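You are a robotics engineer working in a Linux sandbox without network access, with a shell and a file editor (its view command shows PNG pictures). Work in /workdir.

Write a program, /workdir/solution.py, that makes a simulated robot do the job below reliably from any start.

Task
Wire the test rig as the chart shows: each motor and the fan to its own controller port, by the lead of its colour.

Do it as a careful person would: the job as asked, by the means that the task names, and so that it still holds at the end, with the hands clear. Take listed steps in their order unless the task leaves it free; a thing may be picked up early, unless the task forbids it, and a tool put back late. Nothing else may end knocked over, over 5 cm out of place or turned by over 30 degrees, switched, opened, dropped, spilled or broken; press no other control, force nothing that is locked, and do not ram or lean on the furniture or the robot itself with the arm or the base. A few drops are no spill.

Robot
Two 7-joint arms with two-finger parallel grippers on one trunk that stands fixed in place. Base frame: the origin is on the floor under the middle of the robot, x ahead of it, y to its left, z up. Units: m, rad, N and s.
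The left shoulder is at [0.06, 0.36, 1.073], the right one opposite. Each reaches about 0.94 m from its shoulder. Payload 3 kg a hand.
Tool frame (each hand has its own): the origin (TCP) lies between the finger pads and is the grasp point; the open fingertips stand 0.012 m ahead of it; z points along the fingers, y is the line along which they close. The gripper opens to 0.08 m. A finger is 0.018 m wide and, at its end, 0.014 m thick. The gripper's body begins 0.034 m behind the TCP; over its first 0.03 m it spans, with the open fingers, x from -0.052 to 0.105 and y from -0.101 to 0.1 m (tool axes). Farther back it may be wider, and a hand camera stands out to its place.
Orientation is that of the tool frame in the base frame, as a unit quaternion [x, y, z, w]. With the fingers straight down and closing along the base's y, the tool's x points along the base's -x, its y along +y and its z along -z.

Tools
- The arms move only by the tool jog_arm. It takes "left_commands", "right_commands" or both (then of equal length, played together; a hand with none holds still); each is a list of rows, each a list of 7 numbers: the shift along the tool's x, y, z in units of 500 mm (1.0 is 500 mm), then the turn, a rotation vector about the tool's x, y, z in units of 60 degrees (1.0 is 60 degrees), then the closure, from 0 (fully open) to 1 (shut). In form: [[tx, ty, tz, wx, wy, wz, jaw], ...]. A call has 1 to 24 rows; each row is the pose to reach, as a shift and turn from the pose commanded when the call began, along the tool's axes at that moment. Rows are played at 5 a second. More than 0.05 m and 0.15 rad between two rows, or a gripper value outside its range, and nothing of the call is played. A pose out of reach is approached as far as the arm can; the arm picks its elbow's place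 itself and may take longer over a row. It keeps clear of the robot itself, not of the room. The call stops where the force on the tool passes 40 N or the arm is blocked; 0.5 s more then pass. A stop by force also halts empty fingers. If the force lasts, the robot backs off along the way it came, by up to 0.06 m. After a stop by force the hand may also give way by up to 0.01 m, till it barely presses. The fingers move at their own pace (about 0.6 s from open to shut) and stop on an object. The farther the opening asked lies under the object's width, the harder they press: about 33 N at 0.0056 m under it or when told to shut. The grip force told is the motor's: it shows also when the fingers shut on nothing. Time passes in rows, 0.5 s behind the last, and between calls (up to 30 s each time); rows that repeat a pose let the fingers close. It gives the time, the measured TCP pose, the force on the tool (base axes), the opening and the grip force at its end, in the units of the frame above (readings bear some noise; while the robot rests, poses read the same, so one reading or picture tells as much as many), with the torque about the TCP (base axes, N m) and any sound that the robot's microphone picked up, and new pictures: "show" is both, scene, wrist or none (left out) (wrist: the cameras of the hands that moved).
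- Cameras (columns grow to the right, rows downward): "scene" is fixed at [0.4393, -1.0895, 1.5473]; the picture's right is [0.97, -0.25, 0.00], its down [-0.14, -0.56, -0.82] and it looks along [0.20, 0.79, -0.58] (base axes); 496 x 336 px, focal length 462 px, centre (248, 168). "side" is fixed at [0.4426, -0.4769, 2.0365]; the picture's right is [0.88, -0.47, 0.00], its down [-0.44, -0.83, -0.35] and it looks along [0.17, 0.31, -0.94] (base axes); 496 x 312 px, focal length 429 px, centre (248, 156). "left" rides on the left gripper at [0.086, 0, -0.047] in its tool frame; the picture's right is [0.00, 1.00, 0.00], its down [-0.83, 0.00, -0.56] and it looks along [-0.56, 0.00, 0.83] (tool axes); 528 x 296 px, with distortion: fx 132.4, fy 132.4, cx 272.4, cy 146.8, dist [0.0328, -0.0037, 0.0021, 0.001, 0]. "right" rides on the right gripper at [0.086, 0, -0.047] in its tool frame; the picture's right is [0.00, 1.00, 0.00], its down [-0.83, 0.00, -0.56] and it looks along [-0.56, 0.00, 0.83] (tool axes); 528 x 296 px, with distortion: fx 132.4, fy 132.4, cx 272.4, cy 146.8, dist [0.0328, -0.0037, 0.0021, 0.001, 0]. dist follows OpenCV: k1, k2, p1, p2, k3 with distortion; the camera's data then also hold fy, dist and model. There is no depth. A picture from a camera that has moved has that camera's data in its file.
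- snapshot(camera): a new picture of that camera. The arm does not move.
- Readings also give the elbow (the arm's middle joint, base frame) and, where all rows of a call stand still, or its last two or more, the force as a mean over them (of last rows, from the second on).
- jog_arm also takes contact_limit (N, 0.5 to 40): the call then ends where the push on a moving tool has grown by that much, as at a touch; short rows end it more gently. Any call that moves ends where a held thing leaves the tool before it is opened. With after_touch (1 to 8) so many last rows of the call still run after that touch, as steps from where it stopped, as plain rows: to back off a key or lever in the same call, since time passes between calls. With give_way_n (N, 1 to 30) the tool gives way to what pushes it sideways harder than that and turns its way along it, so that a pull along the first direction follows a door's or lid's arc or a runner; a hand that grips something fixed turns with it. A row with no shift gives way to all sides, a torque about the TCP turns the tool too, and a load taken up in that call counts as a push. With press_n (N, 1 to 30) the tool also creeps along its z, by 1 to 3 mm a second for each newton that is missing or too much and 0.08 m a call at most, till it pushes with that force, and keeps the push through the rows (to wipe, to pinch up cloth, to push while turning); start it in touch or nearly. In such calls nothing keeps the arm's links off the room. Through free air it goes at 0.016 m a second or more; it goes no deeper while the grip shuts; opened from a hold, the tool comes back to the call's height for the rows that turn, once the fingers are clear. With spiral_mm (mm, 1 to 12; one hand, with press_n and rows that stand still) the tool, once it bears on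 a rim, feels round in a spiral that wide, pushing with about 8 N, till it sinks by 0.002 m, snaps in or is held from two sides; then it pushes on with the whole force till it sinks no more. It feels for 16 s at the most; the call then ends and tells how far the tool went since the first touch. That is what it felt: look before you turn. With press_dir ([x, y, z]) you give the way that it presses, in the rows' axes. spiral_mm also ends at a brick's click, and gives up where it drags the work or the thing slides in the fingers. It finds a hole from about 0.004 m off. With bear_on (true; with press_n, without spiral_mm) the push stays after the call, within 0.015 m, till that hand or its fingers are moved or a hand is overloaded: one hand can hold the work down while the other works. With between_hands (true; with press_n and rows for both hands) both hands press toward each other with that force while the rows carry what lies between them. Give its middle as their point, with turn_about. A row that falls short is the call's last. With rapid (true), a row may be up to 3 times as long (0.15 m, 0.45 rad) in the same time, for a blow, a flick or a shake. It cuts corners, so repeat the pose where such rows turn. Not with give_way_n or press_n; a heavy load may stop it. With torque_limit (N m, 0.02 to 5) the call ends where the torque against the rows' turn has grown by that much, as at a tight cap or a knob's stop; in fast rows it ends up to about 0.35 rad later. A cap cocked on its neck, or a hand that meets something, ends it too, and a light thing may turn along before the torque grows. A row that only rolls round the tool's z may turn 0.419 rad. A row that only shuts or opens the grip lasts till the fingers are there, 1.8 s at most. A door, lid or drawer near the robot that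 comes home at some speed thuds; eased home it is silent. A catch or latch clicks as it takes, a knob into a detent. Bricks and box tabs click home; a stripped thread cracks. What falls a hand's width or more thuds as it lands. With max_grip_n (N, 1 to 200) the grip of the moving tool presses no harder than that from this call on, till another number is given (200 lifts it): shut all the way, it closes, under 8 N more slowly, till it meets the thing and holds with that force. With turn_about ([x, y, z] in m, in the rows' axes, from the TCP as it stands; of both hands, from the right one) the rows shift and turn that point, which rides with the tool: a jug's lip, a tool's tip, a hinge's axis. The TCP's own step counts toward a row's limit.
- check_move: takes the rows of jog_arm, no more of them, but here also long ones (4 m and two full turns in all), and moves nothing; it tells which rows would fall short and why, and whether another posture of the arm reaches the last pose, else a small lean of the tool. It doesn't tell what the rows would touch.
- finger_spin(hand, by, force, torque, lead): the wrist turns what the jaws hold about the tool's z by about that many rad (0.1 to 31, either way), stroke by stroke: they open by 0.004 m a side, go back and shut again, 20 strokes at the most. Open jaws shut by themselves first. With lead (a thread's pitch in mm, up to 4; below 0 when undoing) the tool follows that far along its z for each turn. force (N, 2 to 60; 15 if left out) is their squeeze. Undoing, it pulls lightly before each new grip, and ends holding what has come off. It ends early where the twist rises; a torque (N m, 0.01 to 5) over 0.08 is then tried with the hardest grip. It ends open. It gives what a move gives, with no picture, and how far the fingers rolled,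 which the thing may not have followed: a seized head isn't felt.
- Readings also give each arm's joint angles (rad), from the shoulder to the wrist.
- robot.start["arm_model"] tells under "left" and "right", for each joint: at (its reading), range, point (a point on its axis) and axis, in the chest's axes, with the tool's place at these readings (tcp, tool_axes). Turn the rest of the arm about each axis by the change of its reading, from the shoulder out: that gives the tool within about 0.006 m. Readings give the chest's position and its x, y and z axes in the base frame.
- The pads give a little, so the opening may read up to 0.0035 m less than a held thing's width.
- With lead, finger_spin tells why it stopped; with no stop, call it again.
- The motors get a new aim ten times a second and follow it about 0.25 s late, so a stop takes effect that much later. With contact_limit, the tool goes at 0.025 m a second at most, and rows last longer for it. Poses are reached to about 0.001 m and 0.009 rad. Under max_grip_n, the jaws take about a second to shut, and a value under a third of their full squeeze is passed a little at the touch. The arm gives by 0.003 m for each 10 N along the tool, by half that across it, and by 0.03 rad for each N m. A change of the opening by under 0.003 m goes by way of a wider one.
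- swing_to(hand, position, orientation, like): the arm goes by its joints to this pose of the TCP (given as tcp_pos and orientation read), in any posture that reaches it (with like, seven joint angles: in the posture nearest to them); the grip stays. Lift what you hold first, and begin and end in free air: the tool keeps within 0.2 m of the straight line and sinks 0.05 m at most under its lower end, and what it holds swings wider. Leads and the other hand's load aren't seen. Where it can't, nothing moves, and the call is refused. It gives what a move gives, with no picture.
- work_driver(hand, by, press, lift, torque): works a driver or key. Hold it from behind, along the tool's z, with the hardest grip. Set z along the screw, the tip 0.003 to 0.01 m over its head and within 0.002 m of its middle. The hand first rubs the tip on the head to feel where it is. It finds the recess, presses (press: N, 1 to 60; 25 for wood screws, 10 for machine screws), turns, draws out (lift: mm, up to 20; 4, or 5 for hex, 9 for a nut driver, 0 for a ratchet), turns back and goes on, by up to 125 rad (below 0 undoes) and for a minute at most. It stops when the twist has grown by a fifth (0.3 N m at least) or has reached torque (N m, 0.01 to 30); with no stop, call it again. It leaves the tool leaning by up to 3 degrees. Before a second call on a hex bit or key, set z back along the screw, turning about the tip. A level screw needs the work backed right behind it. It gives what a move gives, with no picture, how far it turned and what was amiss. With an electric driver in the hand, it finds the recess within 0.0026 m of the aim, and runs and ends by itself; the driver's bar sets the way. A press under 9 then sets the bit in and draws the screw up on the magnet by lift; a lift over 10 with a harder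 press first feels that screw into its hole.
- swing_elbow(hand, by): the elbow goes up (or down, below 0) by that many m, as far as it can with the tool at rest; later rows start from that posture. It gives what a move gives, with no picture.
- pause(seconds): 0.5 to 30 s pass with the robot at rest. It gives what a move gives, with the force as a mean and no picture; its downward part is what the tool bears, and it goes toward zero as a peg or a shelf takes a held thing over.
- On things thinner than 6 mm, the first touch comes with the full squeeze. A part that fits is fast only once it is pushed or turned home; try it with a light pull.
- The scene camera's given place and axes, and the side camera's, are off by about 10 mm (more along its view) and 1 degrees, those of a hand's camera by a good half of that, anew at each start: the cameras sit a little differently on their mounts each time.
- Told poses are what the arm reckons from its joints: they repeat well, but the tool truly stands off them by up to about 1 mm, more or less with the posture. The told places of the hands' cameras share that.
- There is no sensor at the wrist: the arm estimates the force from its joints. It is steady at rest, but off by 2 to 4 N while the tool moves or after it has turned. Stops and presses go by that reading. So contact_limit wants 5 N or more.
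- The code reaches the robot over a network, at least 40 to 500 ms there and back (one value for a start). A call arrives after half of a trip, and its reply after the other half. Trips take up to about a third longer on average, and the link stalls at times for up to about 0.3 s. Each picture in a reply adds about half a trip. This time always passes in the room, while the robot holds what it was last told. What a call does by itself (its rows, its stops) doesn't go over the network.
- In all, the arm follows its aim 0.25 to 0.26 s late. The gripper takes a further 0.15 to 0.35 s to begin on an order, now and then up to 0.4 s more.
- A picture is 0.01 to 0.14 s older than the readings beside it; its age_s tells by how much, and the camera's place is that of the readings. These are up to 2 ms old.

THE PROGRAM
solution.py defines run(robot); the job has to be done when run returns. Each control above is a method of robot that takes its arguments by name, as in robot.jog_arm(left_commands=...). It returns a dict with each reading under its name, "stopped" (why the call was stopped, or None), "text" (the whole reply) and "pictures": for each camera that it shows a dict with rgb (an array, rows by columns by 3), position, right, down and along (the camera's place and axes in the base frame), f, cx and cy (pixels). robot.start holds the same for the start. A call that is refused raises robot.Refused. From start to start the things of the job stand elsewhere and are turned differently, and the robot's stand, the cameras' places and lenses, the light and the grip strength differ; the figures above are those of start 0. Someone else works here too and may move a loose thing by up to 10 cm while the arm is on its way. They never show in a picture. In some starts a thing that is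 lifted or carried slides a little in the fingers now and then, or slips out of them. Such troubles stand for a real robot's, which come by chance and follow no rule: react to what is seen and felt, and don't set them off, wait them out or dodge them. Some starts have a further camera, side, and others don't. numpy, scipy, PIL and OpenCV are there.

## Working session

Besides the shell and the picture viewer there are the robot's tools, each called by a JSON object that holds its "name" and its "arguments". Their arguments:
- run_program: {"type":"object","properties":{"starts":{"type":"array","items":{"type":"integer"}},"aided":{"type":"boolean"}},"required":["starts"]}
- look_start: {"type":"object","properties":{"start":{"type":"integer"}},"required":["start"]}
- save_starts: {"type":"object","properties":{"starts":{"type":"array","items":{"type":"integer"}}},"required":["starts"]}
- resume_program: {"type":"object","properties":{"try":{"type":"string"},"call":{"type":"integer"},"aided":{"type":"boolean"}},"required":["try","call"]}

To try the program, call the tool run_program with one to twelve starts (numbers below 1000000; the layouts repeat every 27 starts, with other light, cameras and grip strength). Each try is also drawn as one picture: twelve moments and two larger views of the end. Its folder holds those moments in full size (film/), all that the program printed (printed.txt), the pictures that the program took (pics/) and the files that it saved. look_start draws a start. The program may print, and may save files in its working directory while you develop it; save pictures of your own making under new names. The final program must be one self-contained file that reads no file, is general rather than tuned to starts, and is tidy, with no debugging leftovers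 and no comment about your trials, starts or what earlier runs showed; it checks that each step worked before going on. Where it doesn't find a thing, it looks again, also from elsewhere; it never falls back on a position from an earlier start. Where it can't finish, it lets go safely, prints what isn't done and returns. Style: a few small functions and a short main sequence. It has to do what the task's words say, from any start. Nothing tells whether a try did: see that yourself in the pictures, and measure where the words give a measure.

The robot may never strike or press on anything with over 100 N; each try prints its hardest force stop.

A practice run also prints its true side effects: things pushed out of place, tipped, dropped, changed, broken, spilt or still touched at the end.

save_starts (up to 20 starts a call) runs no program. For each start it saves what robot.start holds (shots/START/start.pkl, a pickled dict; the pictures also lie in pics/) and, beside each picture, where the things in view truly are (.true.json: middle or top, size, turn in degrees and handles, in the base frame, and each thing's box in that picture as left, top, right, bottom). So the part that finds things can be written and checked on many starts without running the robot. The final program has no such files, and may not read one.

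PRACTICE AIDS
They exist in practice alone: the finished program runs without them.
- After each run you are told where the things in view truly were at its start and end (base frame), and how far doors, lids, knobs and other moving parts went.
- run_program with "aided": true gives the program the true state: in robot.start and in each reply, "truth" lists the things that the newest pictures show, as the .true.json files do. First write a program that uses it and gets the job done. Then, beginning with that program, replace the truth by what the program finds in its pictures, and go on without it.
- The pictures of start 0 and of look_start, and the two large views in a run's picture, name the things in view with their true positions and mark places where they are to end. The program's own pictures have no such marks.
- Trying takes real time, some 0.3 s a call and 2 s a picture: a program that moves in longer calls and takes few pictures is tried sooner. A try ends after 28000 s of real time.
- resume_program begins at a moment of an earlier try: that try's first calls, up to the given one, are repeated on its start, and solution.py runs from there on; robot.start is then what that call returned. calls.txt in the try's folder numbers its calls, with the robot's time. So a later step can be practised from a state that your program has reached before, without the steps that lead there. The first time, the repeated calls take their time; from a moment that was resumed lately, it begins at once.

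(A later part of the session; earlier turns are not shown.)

{"name": "run_program", "arguments": {"starts": [1,3,5,7,9,11,13,14,15,19,21,26], "aided": true}}

```text
start 1: the program ran to its end; ended at 831 s after 454 calls; force stops 1, the hardest at 40 N; side effects: none; picture: runs/009_start1/film.png
truly, at the start (base frame, m): red lead middle [0.593, 0.248, 0.743]; red plug middle [0.697, 0.238, 0.746], turned -125.0 degrees; red plug middle [0.64, 0.155, 0.746], turned -125.0 degrees; blue lead middle [0.664, 0.19, 0.755]; blue plug middle [0.756, 0.239, 0.746], turned -94.0 degrees; blue plug middle [0.75, 0.139, 0.746], turned -94.0 degrees; yellow lead middle [0.655, -0.009, 0.743]; yellow plug middle [0.723, 0.071, 0.746], turned -69.0 degrees; yellow plug middle [0.758, -0.023, 0.746], turned -69.0 degrees; green lead middle [0.656, -0.124, 0.743]; green plug middle [0.758, -0.1, 0.746], turned -105.0 degrees; green plug middle [0.731, -0.197, 0.746], turned -105.0 degrees; orange lead middle [0.679, -0.325, 0.743]; orange plug middle [0.772, -0.278, 0.746], turned -92.0 degrees; orange plug middle [0.768, -0.378, 0.746], turned -92.0 degrees
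truly, at the end (base frame, m): red lead middle [0.67, 0.212, 0.75]; red plug middle [0.783, 0.26, 0.77], turned -90.0 degrees; red plug middle [0.717, 0.1, 0.747], turned -131.0 degrees; blue lead middle [0.717, 0.116, 0.761]; blue plug middle [0.782, 0.19, 0.77], turned -91.0 degrees; blue plug middle [0.743, 0.151, 0.748], turned -10.0 degrees; yellow lead middle [0.697, -0.058, 0.758]; yellow plug middle [0.782, 0.024, 0.771], turned -89.0 degrees; yellow plug middle [0.782, -0.14, 0.77], turned -91.0 degrees; green lead middle [0.7, -0.114, 0.756]; green plug middle [0.782, -0.024, 0.77], turned -89.0 degrees; green plug middle [0.782, -0.205, 0.77], turned -91.0 degrees; orange lead middle [0.668, -0.121, 0.75]; orange plug middle [0.782, -0.071, 0.77], turned -89.0 degrees; orange plug middle [0.717, -0.227, 0.746], turned -124.0 degrees; wiring chart middle [1.037, -0.121, 0.873], turned -73.0 degrees

start 3: the program ran to its end; ended at 902 s after 515 calls; force stops 0; side effects: none; picture: runs/009_start3/film.png
truly, at the start (base frame, m): red lead middle [0.64, 0.344, 0.743]; red plug middle [0.712, 0.42, 0.746], turned -72.0 degrees; red plug middle [0.743, 0.325, 0.746], turned -72.0 degrees; blue lead middle [0.552, 0.081, 0.742]; blue plug middle [0.638, 0.14, 0.746], turned -84.0 degrees; blue plug middle [0.648, 0.04, 0.746], turned -84.0 degrees; yellow lead middle [0.681, 0.11, 0.743]; yellow plug middle [0.749, 0.18, 0.746], turned -80.0 degrees; yellow plug middle [0.767, 0.082, 0.746], turned -79.0 degrees; green lead middle [0.63, 0.003, 0.745]; green plug middle [0.728, 0.025, 0.746], turned -104.0 degrees; green plug middle [0.704, -0.072, 0.746], turned -104.0 degrees; orange lead middle [0.547, -0.163, 0.742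]; orange plug middle [0.625, -0.094, 0.746], turned -78.0 degrees; orange plug middle [0.647, -0.192, 0.746], turned -78.0 degrees
truly, at the end (base frame, m): red lead middle [0.694, 0.242, 0.754]; red plug middle [0.782, 0.31, 0.77], turned -90.0 degrees; red plug middle [0.782, 0.172, 0.769], turned -93.0 degrees; blue lead middle [0.716, 0.14, 0.756]; blue plug middle [0.782, 0.239, 0.77], turned -88.0 degrees; blue plug middle [0.782, 0.122, 0.77], turned -86.0 degrees; yellow lead middle [0.655, -0.023, 0.749]; yellow plug middle [0.656, 0.065, 0.747], turned -77.0 degrees; yellow plug middle [0.782, -0.09, 0.77], turned -90.0 degrees; green lead middle [0.722, -0.025, 0.762]; green plug middle [0.782, 0.027, 0.77], turned -92.0 degrees; green plug middle [0.781, -0.152, 0.77], turned -101.0 degrees; orange lead middle [0.585, -0.196, 0.737]; orange plug middle [0.523, -0.213, 0.633], turned 30.0 degrees; orange plug middle [0.707, -0.159, 0.747], turned 97.0 degrees; wiring chart middle [1.012, -0.073, 0.873], turned -91.0 degrees

start 5: the program ran to its end; ended at 596 s after 369 calls; force stops 0; side effects: none; picture: runs/009_start5/film.png
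truly, at the start (base frame, m): red lead middle [0.547, 0.269, 0.742]; red plug middle [0.65, 0.282, 0.746], turned -111.0 degrees; red plug middle [0.614, 0.189, 0.747], turned -112.0 degrees; blue lead middle [0.65, 0.191, 0.743]; blue plug middle [0.754, 0.2, 0.746], turned -114.0 degrees; blue plug middle [0.713, 0.108, 0.746], turned -114.0 degrees; yellow lead middle [0.68, 0.02, 0.743]; yellow plug middle [0.774, 0.064, 0.746], turned -94.0 degrees; yellow plug middle [0.768, -0.036, 0.746], turned -94.0 degrees; green lead middle [0.661, -0.147, 0.743]; green plug middle [0.748, -0.09, 0.746], turned -86.0 degrees; green plug middle [0.756, -0.19, 0.746], turned -86.0 degrees; orange lead middle [0.669, -0.39, 0.743]; orange plug middle [0.716, -0.297, 0.746], turned -56.0 degrees; orange plug middle [0.772, -0.38, 0.746], turned -56.0 degrees
truly, at the end (base frame, m): red lead middle [0.694, 0.14, 0.756]; red plug middle [0.782, 0.209, 0.77], turned -90.0 degrees; red plug middle [0.782, 0.071, 0.768], turned -90.0 degrees; blue lead middle [0.7, 0.101, 0.754]; blue plug middle [0.782, 0.14, 0.77], turned -90.0 degrees; blue plug middle [0.782, 0.023, 0.769], turned -90.0 degrees; yellow lead middle [0.675, -0.127, 0.751]; yellow plug middle [0.734, -0.075, 0.75], turned -89.0 degrees; yellow plug middle [0.782, -0.19, 0.768], turned -90.0 degrees; green lead middle [0.701, -0.164, 0.756]; green plug middle [0.782, -0.073, 0.77], turned -90.0 degrees; green plug middle [0.782, -0.255, 0.771], turned -90.0 degrees; orange lead middle [0.703, -0.22, 0.758]; orange plug middle [0.782, -0.121, 0.77], turned -90.0 degrees; orange plug middle [0.782, -0.32, 0.77], turned -92.0 degrees; wiring chart middle [1.019, -0.118, 0.873], turned -97.0 degrees

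start 7: the program ran to its end; ended at 790 s after 457 calls; force stops 0; side effects: none; picture: runs/009_start7/film.png
truly, at the start (base frame, m): red lead middle [0.663, 0.248, 0.743]; red plug middle [0.767, 0.261, 0.746], turned -112.0 degrees; red plug middle [0.73, 0.168, 0.746], turned -112.0 degrees; blue lead middle [0.597, 0.03, 0.744]; blue plug middle [0.676, 0.097, 0.746], turned -79.0 degrees; blue plug middle [0.697, -0.001, 0.747], turned -79.0 degrees; yellow lead middle [0.675, 0.001, 0.743]; yellow plug middle [0.773, 0.038, 0.746], turned -98.0 degrees; yellow plug middle [0.759, -0.062, 0.746], turned -98.0 degrees; green lead middle [0.635, -0.147, 0.743]; green plug middle [0.739, -0.14, 0.746], turned -115.0 degrees; green plug middle [0.697, -0.231, 0.746], turned -115.0 degrees; orange lead middle [0.633, -0.378, 0.743]; orange plug middle [0.726, -0.331, 0.746], turned -92.0 degrees; orange plug middle [0.723, -0.431, 0.746], turned -92.0 degrees
truly, at the end (base frame, m): red lead middle [0.695, 0.09, 0.759]; red plug middle [0.782, 0.16, 0.771], turned -90.0 degrees; red plug middle [0.782, 0.021, 0.77], turned -90.0 degrees; blue lead middle [0.693, 0.031, 0.756]; blue plug middle [0.782, 0.09, 0.77], turned -90.0 degrees; blue plug middle [0.782, -0.027, 0.77], turned -90.0 degrees; yellow lead middle [0.697, -0.157, 0.76]; yellow plug middle [0.782, -0.075, 0.77], turned -90.0 degrees; yellow plug middle [0.782, -0.24, 0.77], turned -91.0 degrees; green lead middle [0.7, -0.213, 0.752]; green plug middle [0.782, -0.124, 0.77], turned -89.0 degrees; green plug middle [0.781, -0.305, 0.768], turned -92.0 degrees; orange lead middle [0.666, -0.215, 0.749]; orange plug middle [0.782, -0.171, 0.77], turned -90.0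 degrees; orange plug middle [0.716, -0.312, 0.746], turned -117.0 degrees

start 9: the program ran to its end; ended at 820 s after 541 calls; force stops 1, the hardest at 40 N; side effects: none; picture: runs/009_start9/film.png
truly, at the start (base frame, m): red lead middle [0.609, 0.285, 0.743]; red plug middle [0.71, 0.311, 0.746], turned -104.0 degrees; red plug middle [0.685, 0.214, 0.746], turned -104.0 degrees; blue lead middle [0.67, 0.127, 0.743]; blue plug middle [0.744, 0.2, 0.746], turned -74.0 degrees; blue plug middle [0.771, 0.104, 0.746], turned -74.0 degrees; yellow lead middle [0.642, -0.043, 0.743]; yellow plug middle [0.743, -0.003, 0.746], turned -113.0 degrees; yellow plug middle [0.704, -0.095, 0.746], turned -113.0 degrees; green lead middle [0.595, -0.162, 0.743]; green plug middle [0.642, -0.069, 0.747], turned -56.0 degrees; green plug middle [0.699, -0.151, 0.746], turned -56.0 degrees; orange lead middle [0.531, -0.3, 0.741]; orange plug middle [0.63, -0.269, 0.746], turned -101.0 degrees; orange plug middle [0.611, -0.367, 0.746], turned -101.0 degrees
truly, at the end (base frame, m): red lead middle [0.61, 0.065, 0.759]; red plug middle [0.716, 0.071, 0.75], turned 83.0 degrees; red plug middle [0.658, 0.135, 0.748], turned 117.0 degrees; blue lead middle [0.693, 0.082, 0.756]; blue plug middle [0.782, 0.14, 0.77], turned -89.0 degrees; blue plug middle [0.782, 0.023, 0.77], turned -90.0 degrees; yellow lead middle [0.709, -0.128, 0.759]; yellow plug middle [0.782, -0.025, 0.77], turned -89.0 degrees; yellow plug middle [0.782, -0.19, 0.77], turned -90.0 degrees; green lead middle [0.7, -0.164, 0.756]; green plug middle [0.782, -0.073, 0.77], turned -90.0 degrees; green plug middle [0.782, -0.255, 0.77], turned -91.0 degrees;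 orange lead middle [0.703, -0.22, 0.757]; orange plug middle [0.782, -0.121, 0.77], turned -90.0 degrees; orange plug middle [0.782, -0.32, 0.77], turned -91.0 degrees

start 11: the program ran to its end; ended at 426 s after 264 calls; force stops 0; side effects: none; picture: runs/009_start11/film.png
truly, at the start (base frame, m): red lead middle [0.548, 0.208, 0.742]; red plug middle [0.605, 0.295, 0.746], turned -62.0 degrees; red plug middle [0.652, 0.207, 0.747], turned -62.0 degrees; blue lead middle [0.523, 0.1, 0.741]; blue plug middle [0.617, 0.145, 0.746], turned -93.0 degrees; blue plug middle [0.612, 0.045, 0.746], turned -93.0 degrees; yellow lead middle [0.673, 0.2, 0.743]; yellow plug middle [0.773, 0.229, 0.746], turned -103.0 degrees; yellow plug middle [0.751, 0.131, 0.746], turned -103.0 degrees; green lead middle [0.564, -0.106, 0.743]; green plug middle [0.631, -0.027, 0.746], turned -69.0 degrees; green plug middle [0.667, -0.12, 0.746], turned -69.0 degrees; orange lead middle [0.583, -0.213, 0.743]; orange plug middle [0.687, -0.21, 0.746], turned -117.0 degrees; orange plug middle [0.642, -0.299, 0.746], turned -117.0 degrees
truly, at the end (base frame, m): red lead middle [0.695, 0.24, 0.758]; red plug middle [0.782, 0.31, 0.771], turned -90.0 degrees; red plug middle [0.782, 0.171, 0.771], turned -91.0 degrees; blue lead middle [0.693, 0.181, 0.759]; blue plug middle [0.782, 0.239, 0.771], turned -90.0 degrees; blue plug middle [0.782, 0.123, 0.771], turned -90.0 degrees; yellow lead middle [0.698, -0.007, 0.756]; yellow plug middle [0.782, 0.075, 0.77], turned -90.0 degrees; yellow plug middle [0.782, -0.09, 0.77], turned -91.0 degrees; green lead middle [0.7, -0.065, 0.759]; green plug middle [0.782, 0.026, 0.77], turned -89.0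 degrees; green plug middle [0.782, -0.155, 0.77], turned -91.0 degrees; orange lead middle [0.702, -0.121, 0.761]; orange plug middle [0.782, -0.021, 0.77], turned -89.0 degrees; orange plug middle [0.782, -0.22, 0.77], turned -90.0 degrees

start 13: the program ran to its end; ended at 780 s after 436 calls; force stops 0; side effects: none; picture: runs/009_start13/film.png
truly, at the start (base frame, m): red lead middle [0.557, 0.045, 0.743]; red plug middle [0.628, 0.121, 0.746], turned -72.0 degrees; red plug middle [0.66, 0.026, 0.746], turned -72.0 degrees; blue lead middle [0.676, 0.1, 0.743]; blue plug middle [0.772, 0.109, 0.746], turned -114.0 degrees; blue plug middle [0.732, 0.018, 0.746], turned -114.0 degrees; yellow lead middle [0.621, -0.052, 0.743]; yellow plug middle [0.724, -0.037, 0.746], turned -110.0 degrees; yellow plug middle [0.689, -0.131, 0.746], turned -110.0 degrees; green lead middle [0.596, -0.236, 0.743]; green plug middle [0.692, -0.196, 0.746], turned -97.0 degrees; green plug middle [0.681, -0.296, 0.746], turned -96.0 degrees; orange lead middle [0.593, -0.402, 0.743]; orange plug middle [0.69, -0.365, 0.746], turned -98.0 degrees; orange plug middle [0.676, -0.464, 0.746], turned -98.0 degrees
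truly, at the end (base frame, m): red lead middle [0.695, 0.09, 0.756]; red plug middle [0.783, 0.16, 0.77], turned -90.0 degrees; red plug middle [0.782, 0.021, 0.77], turned -90.0 degrees; blue lead middle [0.701, 0.034, 0.76]; blue plug middle [0.782, 0.09, 0.77], turned -90.0 degrees; blue plug middle [0.782, -0.027, 0.77], turned -90.0 degrees; yellow lead middle [0.697, -0.156, 0.755]; yellow plug middle [0.782, -0.076, 0.77], turned -90.0 degrees; yellow plug middle [0.782, -0.24, 0.769], turned -92.0 degrees; green lead middle [0.7, -0.214, 0.755]; green plug middle [0.782, -0.123, 0.77], turned -90.0 degrees; green plug middle [0.782, -0.305, 0.77], turned -91.0 degrees; orange lead middle [0.703, -0.27, 0.759]; orange plug middle [0.782, -0.171, 0.771], turned -90.0 degrees; orange plug middle [0.782, -0.37, 0.77], turned -90.0 degrees; wiring chart middle [1.05, -0.139, 0.873], turned -107.0 degrees

start 14: the program ran to its end; ended at 743 s after 563 calls; force stops 1, the hardest at 40 N; side effects: none; picture: runs/009_start14/film.png
truly, at the start (base frame, m): red lead middle [0.683, 0.281, 0.743]; red plug middle [0.787, 0.276, 0.746], turned -121.0 degrees; red plug middle [0.735, 0.191, 0.746], turned -121.0 degrees; blue lead middle [0.63, -0.019, 0.743]; blue plug middle [0.705, 0.054, 0.746], turned -75.0 degrees; blue plug middle [0.732, -0.043, 0.746], turned -75.0 degrees; yellow lead middle [0.657, -0.038, 0.745]; yellow plug middle [0.751, 0.012, 0.746], turned -96.0 degrees; yellow plug middle [0.741, -0.088, 0.746], turned -96.0 degrees; green lead middle [0.576, -0.142, 0.743]; green plug middle [0.664, -0.086, 0.746], turned -86.0 degrees; green plug middle [0.671, -0.186, 0.746], turned -86.0 degrees; orange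 lead middle [0.632, -0.337, 0.743]; orange plug middle [0.719, -0.279, 0.746], turned -85.0 degrees; orange plug middle [0.727, -0.379, 0.746], turned -85.0 degrees
truly, at the end (base frame, m): red lead middle [0.695, 0.141, 0.756]; red plug middle [0.782, 0.209, 0.771], turned -90.0 degrees; red plug middle [0.782, 0.071, 0.77], turned -91.0 degrees; blue lead middle [0.693, 0.082, 0.757]; blue plug middle [0.782, 0.14, 0.77], turned -90.0 degrees; blue plug middle [0.782, 0.023, 0.77], turned -90.0 degrees; yellow lead middle [0.7, -0.116, 0.758]; yellow plug middle [0.782, -0.025, 0.77], turned -90.0 degrees; yellow plug middle [0.782, -0.19, 0.77], turned -91.0 degrees; green lead middle [0.668, -0.208, 0.748]; green plug middle [0.72, -0.108, 0.746], turned -63.0 degrees; green plug middle [0.782, -0.255, 0.769], turned -91.0 degrees; orange lead middle [0.673, -0.248, 0.752]; orange plug middle [0.716, -0.165, 0.75], turned -114.0 degrees; orange plug middle [0.782, -0.32, 0.77], turned -90.0 degrees; wiring chart middle [1.068, 0.069, 0.873], turned -80.0 degrees

start 15: the program crashed; ended at 33 s after 20 calls; force stops 0; side effects: none; picture: runs/009_start15/film.png
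truly, at the start (base frame, m): red lead middle [0.569, 0.103, 0.743]; red plug middle [0.654, 0.163, 0.746], turned -83.0 degrees; red plug middle [0.666, 0.064, 0.746], turned -83.0 degrees; blue lead middle [0.663, -0.039, 0.743]; blue plug middle [0.764, -0.013, 0.746], turned -104.0 degrees; blue plug middle [0.74, -0.11, 0.746], turned -104.0 degrees; yellow lead middle [0.611, -0.092, 0.744]; yellow plug middle [0.705, -0.048, 0.746], turned -93.0 degrees; yellow plug middle [0.699, -0.148, 0.746], turned -93.0 degrees; green lead middle [0.586, -0.232, 0.743]; green plug middle [0.689, -0.214, 0.746], turned -109.0 degrees; green plug middle [0.657, -0.309, 0.746], turned -109.0 degrees; orange lead middle [0.684, -0.428, 0.743]; orange plug middle [0.741, -0.341, 0.746], turned -62.0 degrees; orange plug middle [0.788, -0.429, 0.746], turned -62.0 degrees
truly, at the end (base frame, m): red lead middle [0.569, 0.103, 0.743]; red plug middle [0.654, 0.163, 0.746], turned -83.0 degrees; red plug middle [0.666, 0.064, 0.746], turned -83.0 degrees; blue lead middle [0.663, -0.039, 0.743]; blue plug middle [0.764, -0.013, 0.746], turned -104.0 degrees; blue plug middle [0.74, -0.11, 0.746], turned -104.0 degrees; yellow lead middle [0.611, -0.092, 0.744]; yellow plug middle [0.705, -0.048, 0.746], turned -93.0 degrees; yellow plug middle [0.699, -0.148, 0.746], turned -93.0 degrees; green lead middle [0.586, -0.232, 0.743]; green plug middle [0.689, -0.214, 0.746], turned -109.0 degrees; green plug middle [0.657, -0.309, 0.746], turned -109.0 degrees; orange lead middle [0.684, -0.428, 0.743]; orange plug middle [0.741, -0.341, 0.746], turned -62.0 degrees; orange plug middle [0.788, -0.429, 0.746], turned -62.0 degrees
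Traceback (most recent call last):
  File "solution.py", line 19, in run
    try: main(Spy(robot))
         ~~~~^^^^^^^^^^^^
  File "solution.py", line 1001, in run
    survey(robot, arms)
    ~~~~~~^^^^^^^^^^^^^
  File "solution.py", line 583, in survey
    raise Trouble("not all the sockets were found")
<run_path>.Trouble: not all the sockets were found

start 19: the program ran to its end; ended at 742 s after 427 calls; force stops 0; side effects: none; picture: runs/009_start19/film.png
truly, at the start (base frame, m): red lead middle [0.671, 0.229, 0.743]; red plug middle [0.774, 0.234, 0.746], turned -116.0 degrees; red plug middle [0.732, 0.144, 0.746], turned -116.0 degrees; blue lead middle [0.53, 0.025, 0.741]; blue plug middle [0.607, 0.096, 0.746], turned -76.0 degrees; blue plug middle [0.631, -0.001, 0.746], turned -76.0 degrees; yellow lead middle [0.653, 0.042, 0.747]; yellow plug middle [0.751, 0.071, 0.746], turned -102.0 degrees; yellow plug middle [0.73, -0.027, 0.746], turned -102.0 degrees; green lead middle [0.648, -0.09, 0.743]; green plug middle [0.752, -0.089, 0.746], turned -118.0 degrees; green plug middle [0.705, -0.177, 0.746], turned -118.0 degrees; orange lead middle [0.645, -0.317, 0.743]; orange plug middle [0.713, -0.237, 0.746], turned -69.0 degrees; orange plug middle [0.749, -0.331, 0.746], turned -69.0 degrees
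truly, at the end (base frame, m): red lead middle [0.695, 0.19, 0.757]; red plug middle [0.782, 0.26, 0.771], turned -90.0 degrees; red plug middle [0.782, 0.121, 0.771], turned -90.0 degrees; blue lead middle [0.66, 0.117, 0.751]; blue plug middle [0.782, 0.189, 0.771], turned -89.0 degrees; blue plug middle [0.661, -0.027, 0.746], turned -155.0 degrees; yellow lead middle [0.697, -0.057, 0.763]; yellow plug middle [0.782, 0.024, 0.77], turned -90.0 degrees; yellow plug middle [0.782, -0.14, 0.77], turned -91.0 degrees; green lead middle [0.7, -0.115, 0.757]; green plug middle [0.782, -0.023, 0.77], turned -90.0 degrees; green plug middle [0.782, -0.205, 0.77], turned -90.0 degrees; orange lead middle [0.701, -0.17, 0.766]; orange plug middle [0.782, -0.071, 0.771], turned -90.0 degrees; orange plug middle [0.782, -0.27, 0.771], turned -92.0 degrees; wiring chart middle [1.036, -0.02, 0.873], turned -96.0 degrees

start 21: the program ran to its end; ended at 448 s after 287 calls; force stops 0; side effects: none; picture: runs/009_start21/film.png
truly, at the start (base frame, m): red lead middle [0.598, 0.32, 0.744]; red plug middle [0.706, 0.312, 0.746], turned -124.0 degrees; red plug middle [0.633, 0.215, 0.747], turned -134.0 degrees; blue lead middle [0.608, 0.215, 0.743]; blue plug middle [0.711, 0.212, 0.746], turned -122.0 degrees; blue plug middle [0.662, 0.125, 0.746], turned -121.0 degrees; yellow lead middle [0.62, 0.043, 0.743]; yellow plug middle [0.724, 0.034, 0.746], turned -123.0 degrees; yellow plug middle [0.669, -0.049, 0.746], turned -123.0 degrees; green lead middle [0.671, -0.08, 0.743]; green plug middle [0.764, -0.033, 0.746], turned -91.0 degrees; green plug middle [0.761, -0.133, 0.746], turned -91.0 degrees; orange lead middle [0.609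, -0.304, 0.743]; orange plug middle [0.692, -0.24, 0.746], turned -81.0 degrees; orange plug middle [0.707, -0.339, 0.746], turned -81.0 degrees
truly, at the end (base frame, m): red lead middle [0.694, 0.19, 0.758]; red plug middle [0.782, 0.259, 0.77], turned -90.0 degrees; red plug middle [0.782, 0.121, 0.771], turned -90.0 degrees; blue lead middle [0.693, 0.132, 0.757]; blue plug middle [0.782, 0.19, 0.77], turned -90.0 degrees; blue plug middle [0.782, 0.073, 0.771], turned -90.0 degrees; yellow lead middle [0.698, -0.058, 0.757]; yellow plug middle [0.782, 0.025, 0.77], turned -90.0 degrees; yellow plug middle [0.782, -0.14, 0.771], turned -90.0 degrees; green lead middle [0.701, -0.114, 0.756]; green plug middle [0.782, -0.023, 0.77], turned -90.0 degrees; green plug middle [0.782, -0.205, 0.77], turned -90.0 degrees; orange lead middle [0.702, -0.17, 0.76]; orange plug middle [0.782, -0.071, 0.77], turned -90.0 degrees; orange plug middle [0.782, -0.27, 0.77], turned -91.0 degrees

start 26: the program ran to its end; ended at 816 s after 464 calls; force stops 0; side effects: none; picture: runs/009_start26/film.png
truly, at the start (base frame, m): red lead middle [0.597, 0.261, 0.743]; red plug middle [0.684, 0.319, 0.746], turned -85.0 degrees; red plug middle [0.693, 0.219, 0.746], turned -85.0 degrees; blue lead middle [0.642, 0.043, 0.743]; blue plug middle [0.746, 0.049, 0.746], turned -115.0 degrees; blue plug middle [0.703, -0.041, 0.746], turned -114.0 degrees; yellow lead middle [0.633, -0.052, 0.744]; yellow plug middle [0.719, 0.006, 0.746], turned -87.0 degrees; yellow plug middle [0.728, -0.095, 0.746], turned -85.0 degrees; green lead middle [0.59, -0.166, 0.743]; green plug middle [0.69, -0.139, 0.746], turned -103.0 degrees; green plug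 middle [0.667, -0.236, 0.746], turned -103.0 degrees; orange lead middle [0.567, -0.313, 0.743]; orange plug middle [0.667, -0.283, 0.746], turned -102.0 degrees; orange plug middle [0.645, -0.381, 0.746], turned -102.0 degrees
truly, at the end (base frame, m): red lead middle [0.694, 0.141, 0.759]; red plug middle [0.782, 0.21, 0.77], turned -90.0 degrees; red plug middle [0.782, 0.071, 0.771], turned -90.0 degrees; blue lead middle [0.693, 0.08, 0.756]; blue plug middle [0.782, 0.14, 0.77], turned -90.0 degrees; blue plug middle [0.782, 0.023, 0.77], turned -90.0 degrees; yellow lead middle [0.697, -0.107, 0.758]; yellow plug middle [0.782, -0.025, 0.77], turned -89.0 degrees; yellow plug middle [0.782, -0.19, 0.77], turned -91.0 degrees; green lead middle [0.668, -0.119, 0.749]; green plug middle [0.782, -0.073, 0.77], turned -90.0 degrees; green plug middle [0.721, -0.215, 0.746], turned -115.0 degrees; orange lead middle [0.666, -0.164, 0.751]; orange plug middle [0.782, -0.121, 0.77], turned -90.0 degrees; orange plug middle [0.716, -0.263, 0.746], turned -119.0 degrees; wiring chart middle [1.022, -0.169, 0.873], turned -83.0 degrees
```

```bash
cd /workdir; python sm.py 009_start7 009_start26 009_start19 009_start5 | cut -c1-200
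```

```text
== 009_start7

[39] R green 5: @0.738 -0.140 -25° w15.2 held(0.9 1.9 0°) top0.83 push 5s(0.2 -0.4 0.6) OK
[62] R orange 9: @0.722 -0.430 -2° c1.00 e0.00 yaw-2 STAGE 0.713 -0.410 0 w15.2
[83] R orange 9: @0.714 -0.410 4° c1.00 e0.00 yaw4 STAGE 0.713 -0.410 0 w15.0
[104] R green 8: @0.696 -0.230 -25° w15.0 held(0.5 1.8 0°) top0.90 push 5s(0.7 -0.1 0.2) OK
[127] R orange 6: @0.725 -0.330 -3° w15.0 held(0.6 1.5 -0°) push 4s(0.3 -0.0 1.2) OK
[149] L blue 1: @0.675 0.098 11° w15.2 held(0.3 -0.2 -2°) push 5s(1.2 -0.8 0.3) OK
[172] R orange 9: @0.713 -0.384 -55° c1.16 e0.16 yaw-53 cord-37 STAGE 0.713 -0.311 -11 w2.9
[192] R yellow 7: @0.758 -0.061 -8° w15.0 held(1.2 0.8 -0°) push 4s(0.7 -0.2 1.1) OK
[215] R orange 9: @0.713 -0.320 -33° c1.01 e0.00 yaw-33 STAGE 0.713 -0.311 -6 w15.0
[235] R orange 9: @0.716 -0.311 -26° c1.18 e0.00 yaw-26 STAGE 0.713 -0.311 -5 w15.2
[255] L red 0: @0.766 0.262 -22° c1.00 e0.00 yaw-22 STAGE 0.714 0.249 -4 w15.2
[276] R yellow 4: @0.755 0.000 51° c2.33 e0.88 yaw9 cord-37 STAGE 0.714 -0.100 9 <284:row 5: touch> dz12.7 TROUBLE something is in the fingers' way
[291] R blue 3: @0.734 -0.059 -29° c1.00 e0.00 yaw-29 STAGE 0.714 -0.027 -5 w15.2
[311] R yellow 4: @0.752 -0.019 51° c1.67 e0.67 yaw18 cord-67 STAGE 0.714 -0.100 9 w1.9
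[331] R blue 3: @0.716 -0.027 -20° w15.4 held(1.0 0.9 -1°) push 5s(1.0 -0.1 0.1) OK
[353] L red 2: @0.726 0.168 -2° w15.0 held(1.5 0.2 -1°) push 4s(0.1 -0.8 0.7) OK
[376] L red 0: @0.718 0.234 53° c0.10 e0.20 yaw42  w15.2 held(1.4 0.6 0°) top0.97 push 11s(0.7 -0.6 1.2) OK
[398] R yellow 4: @0.713 -0.090 31° w15.0 held(0.6 0.5 0°) push 5s(0.9 -0.0 0.4) OK
[421] R orange 9: @0.718 -0.312 -29° c1.23 e0.00 yaw-29 STAGE 0.713 -0.311 -5 w15.0
[441] R orange 9: @0.717 -0.312 -28° c1.20 e0.00 yaw-28 STAGE 0.713 -0.311 -5 w15.2 END [0, 1, 2, 3, 4, 5, 6, 7, 8] [0, 1, 2, 3, 4, 5, 6, 7, 8] wall 893.939195394516 cpu 32.750788894
== 009_start26

[39] L blue 1: @0.746 0.050 -25° w14.8 held(0.4 0.2 0°) top0.87 push 5s(1.3 -0.5 0.5) OK
[62] L red 2: @0.692 0.220 5° w15.1 held(0.5 0.6 1°) top0.77 push 5s(1.2 -0.5 0.7) OK
[84] L red 0: @0.686 0.290 64° w14.8 held(1.4 0.5 -1°) top0.80 push 4s(0.2 -0.5 0.6) OK
[106] R green 8: @0.668 -0.237 -14° w14.8 held(-1.0 1.3 -0°) top0.70 NOT IN
[128] R green 8: @0.716 -0.256 4° w14.8 held(-0.6 1.4 -0°) top0.63 NOT IN
[149] R blue 3: @0.704 -0.043 -32° w15.1 held(-1.9 1.1 -0°) top0.93 push 9s(1.5 0.8 0.5) OK
[171] R orange 9: @0.646 -0.382 -12° c1.00 e0.00 yaw-12 STAGE 0.715 -0.363 -2 w14.8
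[192] R orange 9: @0.714 -0.363 6° c1.00 e0.00 yaw6 STAGE 0.715 -0.364 1 w15.1
[212] R orange 9: @0.714 -0.365 9° c1.00 e0.00 yaw9 STAGE 0.715 -0.364 1 w15.1
[233] R yellow 7: @0.731 -0.095 -15° w15.1 held(-0.8 1.5 0°) top0.93 push 4s(0.7 0.4 0.6) OK
[255] R green 5: @0.698 -0.141 18° w14.8 held(-0.6 1.0 -0°) top0.53 NOT IN
[276] L yellow 4: @0.715 0.039 60° z0.7509 up-20.6 c1.24 e0.24 yaw57 cord-52 STAGE 0.714 -0.051 11 w2.5
[296] R yellow 4: @0.717 -0.045 29° w15.1 held(-0.4 1.6 0°) top0.93 push 10s(0.8 0.6 0.1) OK
[319] R green 5: @0.716 -0.116 -0° w15.1 held(-0.7 1.4 0°) top0.57 NOT IN
[340] R green 5: @0.714 -0.111 -0° w14.8 held(-0.5 0.2 -0°) top0.73 push 5s(1.0 0.6 0.9) OK
[362] R green 8: @0.718 -0.245 -36° w15.1 held(-0.3 0.4 -1°) top0.63 NOT IN
[383] R orange 6: @0.671 -0.285 4° w15.1 held(-1.8 1.1 -1°) push 6s(1.1 0.5 0.7) OK
[406] R green 8: @0.719 -0.216 -26° w14.8 held(-0.5 1.1 -0°) top0.60 NOT IN
[427] R orange 9: @0.696 -0.301 -52° c1.00 e0.00 yaw-52 STAGE 0.715 -0.262 -10 w14.8
[448] R orange 9: @0.717 -0.265 -30° c1.00 e0.00 yaw-30 STAGE 0.715 -0.262 -6 w14.8 END [0, 1, 2, 3, 4, 5, 6, 7] [0, 1, 2, 3, 4, 5, 6, 7] wall 932.6609306335449 cpu 30.678329979
== 009_start19

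[39] L red 0: @0.773 0.234 -26° c1.16 e0.16 yaw-26 cord-37 STAGE 0.713 0.259 -5 w2.7
[60] R orange 9: @0.749 -0.332 21° w15.0 held(0.1 0.2 -0°) push 10s(0.1 0.1 0.9) OK
[83] L red 2: @0.729 0.144 -17° w15.0 held(1.4 0.6 0°) push 11s(1.2 -0.7 0.4) OK
[106] L red 0: @0.721 0.261 26° w15.0 held(0.0 0.8 -0°) push 4s(1.9 -0.6 0.8) OK
[128] R yellow 7: @0.730 -0.028 -12° w15.0 held(-0.1 -0.2 0°) push 4s(1.4 0.9 1.2) OK
[151] L yellow 4: @0.735 0.052 31° w15.0 held(0.4 0.7 0°) top0.97 push 4s(1.1 -0.9 0.9) OK
[174] R green 5: @0.752 -0.090 -28° c0.10 e0.20 yaw-17  w15.3 held(2.0 0.6 -1°) top0.97 push 8s(-1.5 0.9 0.3) OK MISSING [0, 2, 4, 5, 7, 9] [0, 2, 4, 5, 7, 9] [1, 6, 8]
[200] R orange 6: @0.726 -0.219 -5° w15.0 held(-0.2 -0.1 -0°) push 10s(0.9 0.6 1.2) OK MISSING [0, 2, 4, 5, 6, 7, 9] [0, 2, 4, 5, 6, 7, 9] [1, 8]
[227] R green 8: @0.705 -0.178 -37° w15.0 held(-0.6 1.3 -1°) top0.90 push 4s(1.9 0.6 0.1) OK
[250] L blue 1: @0.605 0.096 14° w15.0 held(2.0 0.4 0°) push 11s(0.2 -1.2 1.9) OK MISSING [0, 1, 2, 4, 5, 6, 7, 8, 9] [0, 1, 2, 4, 5, 6, 7, 8, 9] []
[276] L blue 3: TROUBLE the blue plug is no longer there MISSING [0, 1, 2, 4, 5, 6, 7, 8, 9] [0, 1, 2, 4, 5, 6, 7, 8, 9] []
[292] L blue 3: TROUBLE the blue plug is no longer there MISSING [0, 1, 2, 4, 5, 6, 7, 8, 9] [0, 1, 2, 4, 5, 6, 7, 8, 9] []
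[308] R blue 3: TROUBLE the blue plug is no longer there MISSING [0, 1, 2, 4, 5, 6, 7, 8, 9] [0, 1, 2, 4, 5, 6, 7, 8, 9] []
[324] R blue 3: TROUBLE the blue plug is no longer there MISSING [0, 1, 2, 4, 5, 6, 7, 8, 9] [0, 1, 2, 4, 5, 6, 7, 8, 9] []
[340] L blue 3: TROUBLE the blue plug is no longer there MISSING [0, 1, 2, 4, 5, 6, 7, 8, 9] [0, 1, 2, 4, 5, 6, 7, 8, 9] []
[356] R blue 3: TROUBLE the blue plug is no longer there MISSING [0, 1, 2, 4, 5, 6, 7, 8, 9] [0, 1, 2, 4, 5, 6, 7, 8, 9] []
[373] L blue 3: TROUBLE the blue plug is no longer there MISSING [0, 1, 2, 4, 5, 6, 7, 8, 9] [0, 1, 2, 4, 5, 6, 7, 8, 9] []
[388] L blue 3: TROUBLE the blue plug is no longer there MISSING [0, 1, 2, 4, 5, 6, 7, 8, 9] [0, 1, 2, 4, 5, 6, 7, 8, 9] []
[404] L blue 3: TROUBLE the blue plug is no longer there MISSING [0, 1, 2, 4, 5, 6, 7, 8, 9] [0, 1, 2, 4, 5, 6, 7, 8, 9] []
[418] R blue 3: TROUBLE the blue plug is no longer there END [0, 1, 2, 4, 5, 6, 7, 8, 9] [0, 1, 2, 4, 5, 6, 7, 8, 9] wall 749.7735900878906 cpu 27.694199085
== 009_start5

[39] R orange 9: @0.771 -0.379 34° w15.1 held(-0.3 0.6 0°) push 10s(1.8 -1.1 1.0) OK
[62] L blue 1: @0.753 0.201 -24° w15.1 held(0.9 1.7 0°) push 4s(0.9 -0.2 -0.3) OK
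[85] L blue 3: @0.710 0.108 -12° w15.1 held(0.8 0.9 -0°) push 5s(0.5 -0.8 0.5) OK
[107] L red 0: @0.652 0.282 18° w15.1 held(0.5 0.4 -0°) push 5s(0.7 -0.8 0.8) OK
[129] L yellow 4: @0.773 0.065 -4° c1.16 e0.16 yaw-4 cord-37 STAGE 0.714 0.074 0 w2.6
[149] R green 5: @0.747 -0.089 4° w15.1 held(1.0 1.8 -0°) top0.93 push 5s(0.2 -0.6 -0.1) OK
[172] R orange 6: @0.734 -0.274 -14° w15.1 held(1.4 1.1 -0°) push 5s(0.2 -0.9 0.8) OK
[194] R green 8: @0.755 -0.188 -3° w15.1 <204:row 8: the held thing left the tool> TROUBLE the plug was lost or held back on the way
[211] R green 8: @0.766 -0.185 -7° w15.1 held(0.3 1.1 0°) push 4s(0.2 -0.8 0.9) OK
[234] R yellow 7: @0.767 -0.036 -1° c0.10 e0.20 yaw-12  w15.1 held(0.6 -1.1 -11°) push 4s(0.2 -0.6 -0.3) OK
[256] L red 2: @0.684 0.008 -62° w15.1 held(0.9 1.8 -9°) push 8s(0.7 -0.1 -3.2) OK
[279] R yellow 4: TROUBLE the yellow plug is no longer there BADFIND yellow 0.735 -0.081 22 [ 1. -6.5 -4.4 -0.2 -1. 21.3]
[289] R yellow 4: TROUBLE the yellow plug is no longer there
[301] R yellow 4: TROUBLE the yellow plug is no longer there
[311] R yellow 4: TROUBLE the yellow plug is no longer there BADFIND yellow 0.735 -0.081 22 [ 1. -5.5 -4.4 -0.2 -1. 21.3]
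[321] R yellow 4: TROUBLE the yellow plug is no longer there BADFIND yellow 0.735 -0.081 22 [ 1. -6. -4.4 -0.2 -1. 21.3]
[331] R yellow 4: TROUBLE the yellow plug is no longer there
[343] R yellow 4: TROUBLE the yellow plug is no longer there BADFIND yellow 0.735 -0.080 22 [ 1. -5. -4.4 -0.2 -1. 21.3]
[353] R yellow 4: TROUBLE the yellow plug is no longer there
[363] R yellow 4: TROUBLE the yellow plug is no longer there END [0, 1, 2, 3, 5, 6, 7, 8, 9] [0, 1, 2, 3, 5, 6, 7, 8, 9] wall 672.6459693908691 cpu 23.28496154
```

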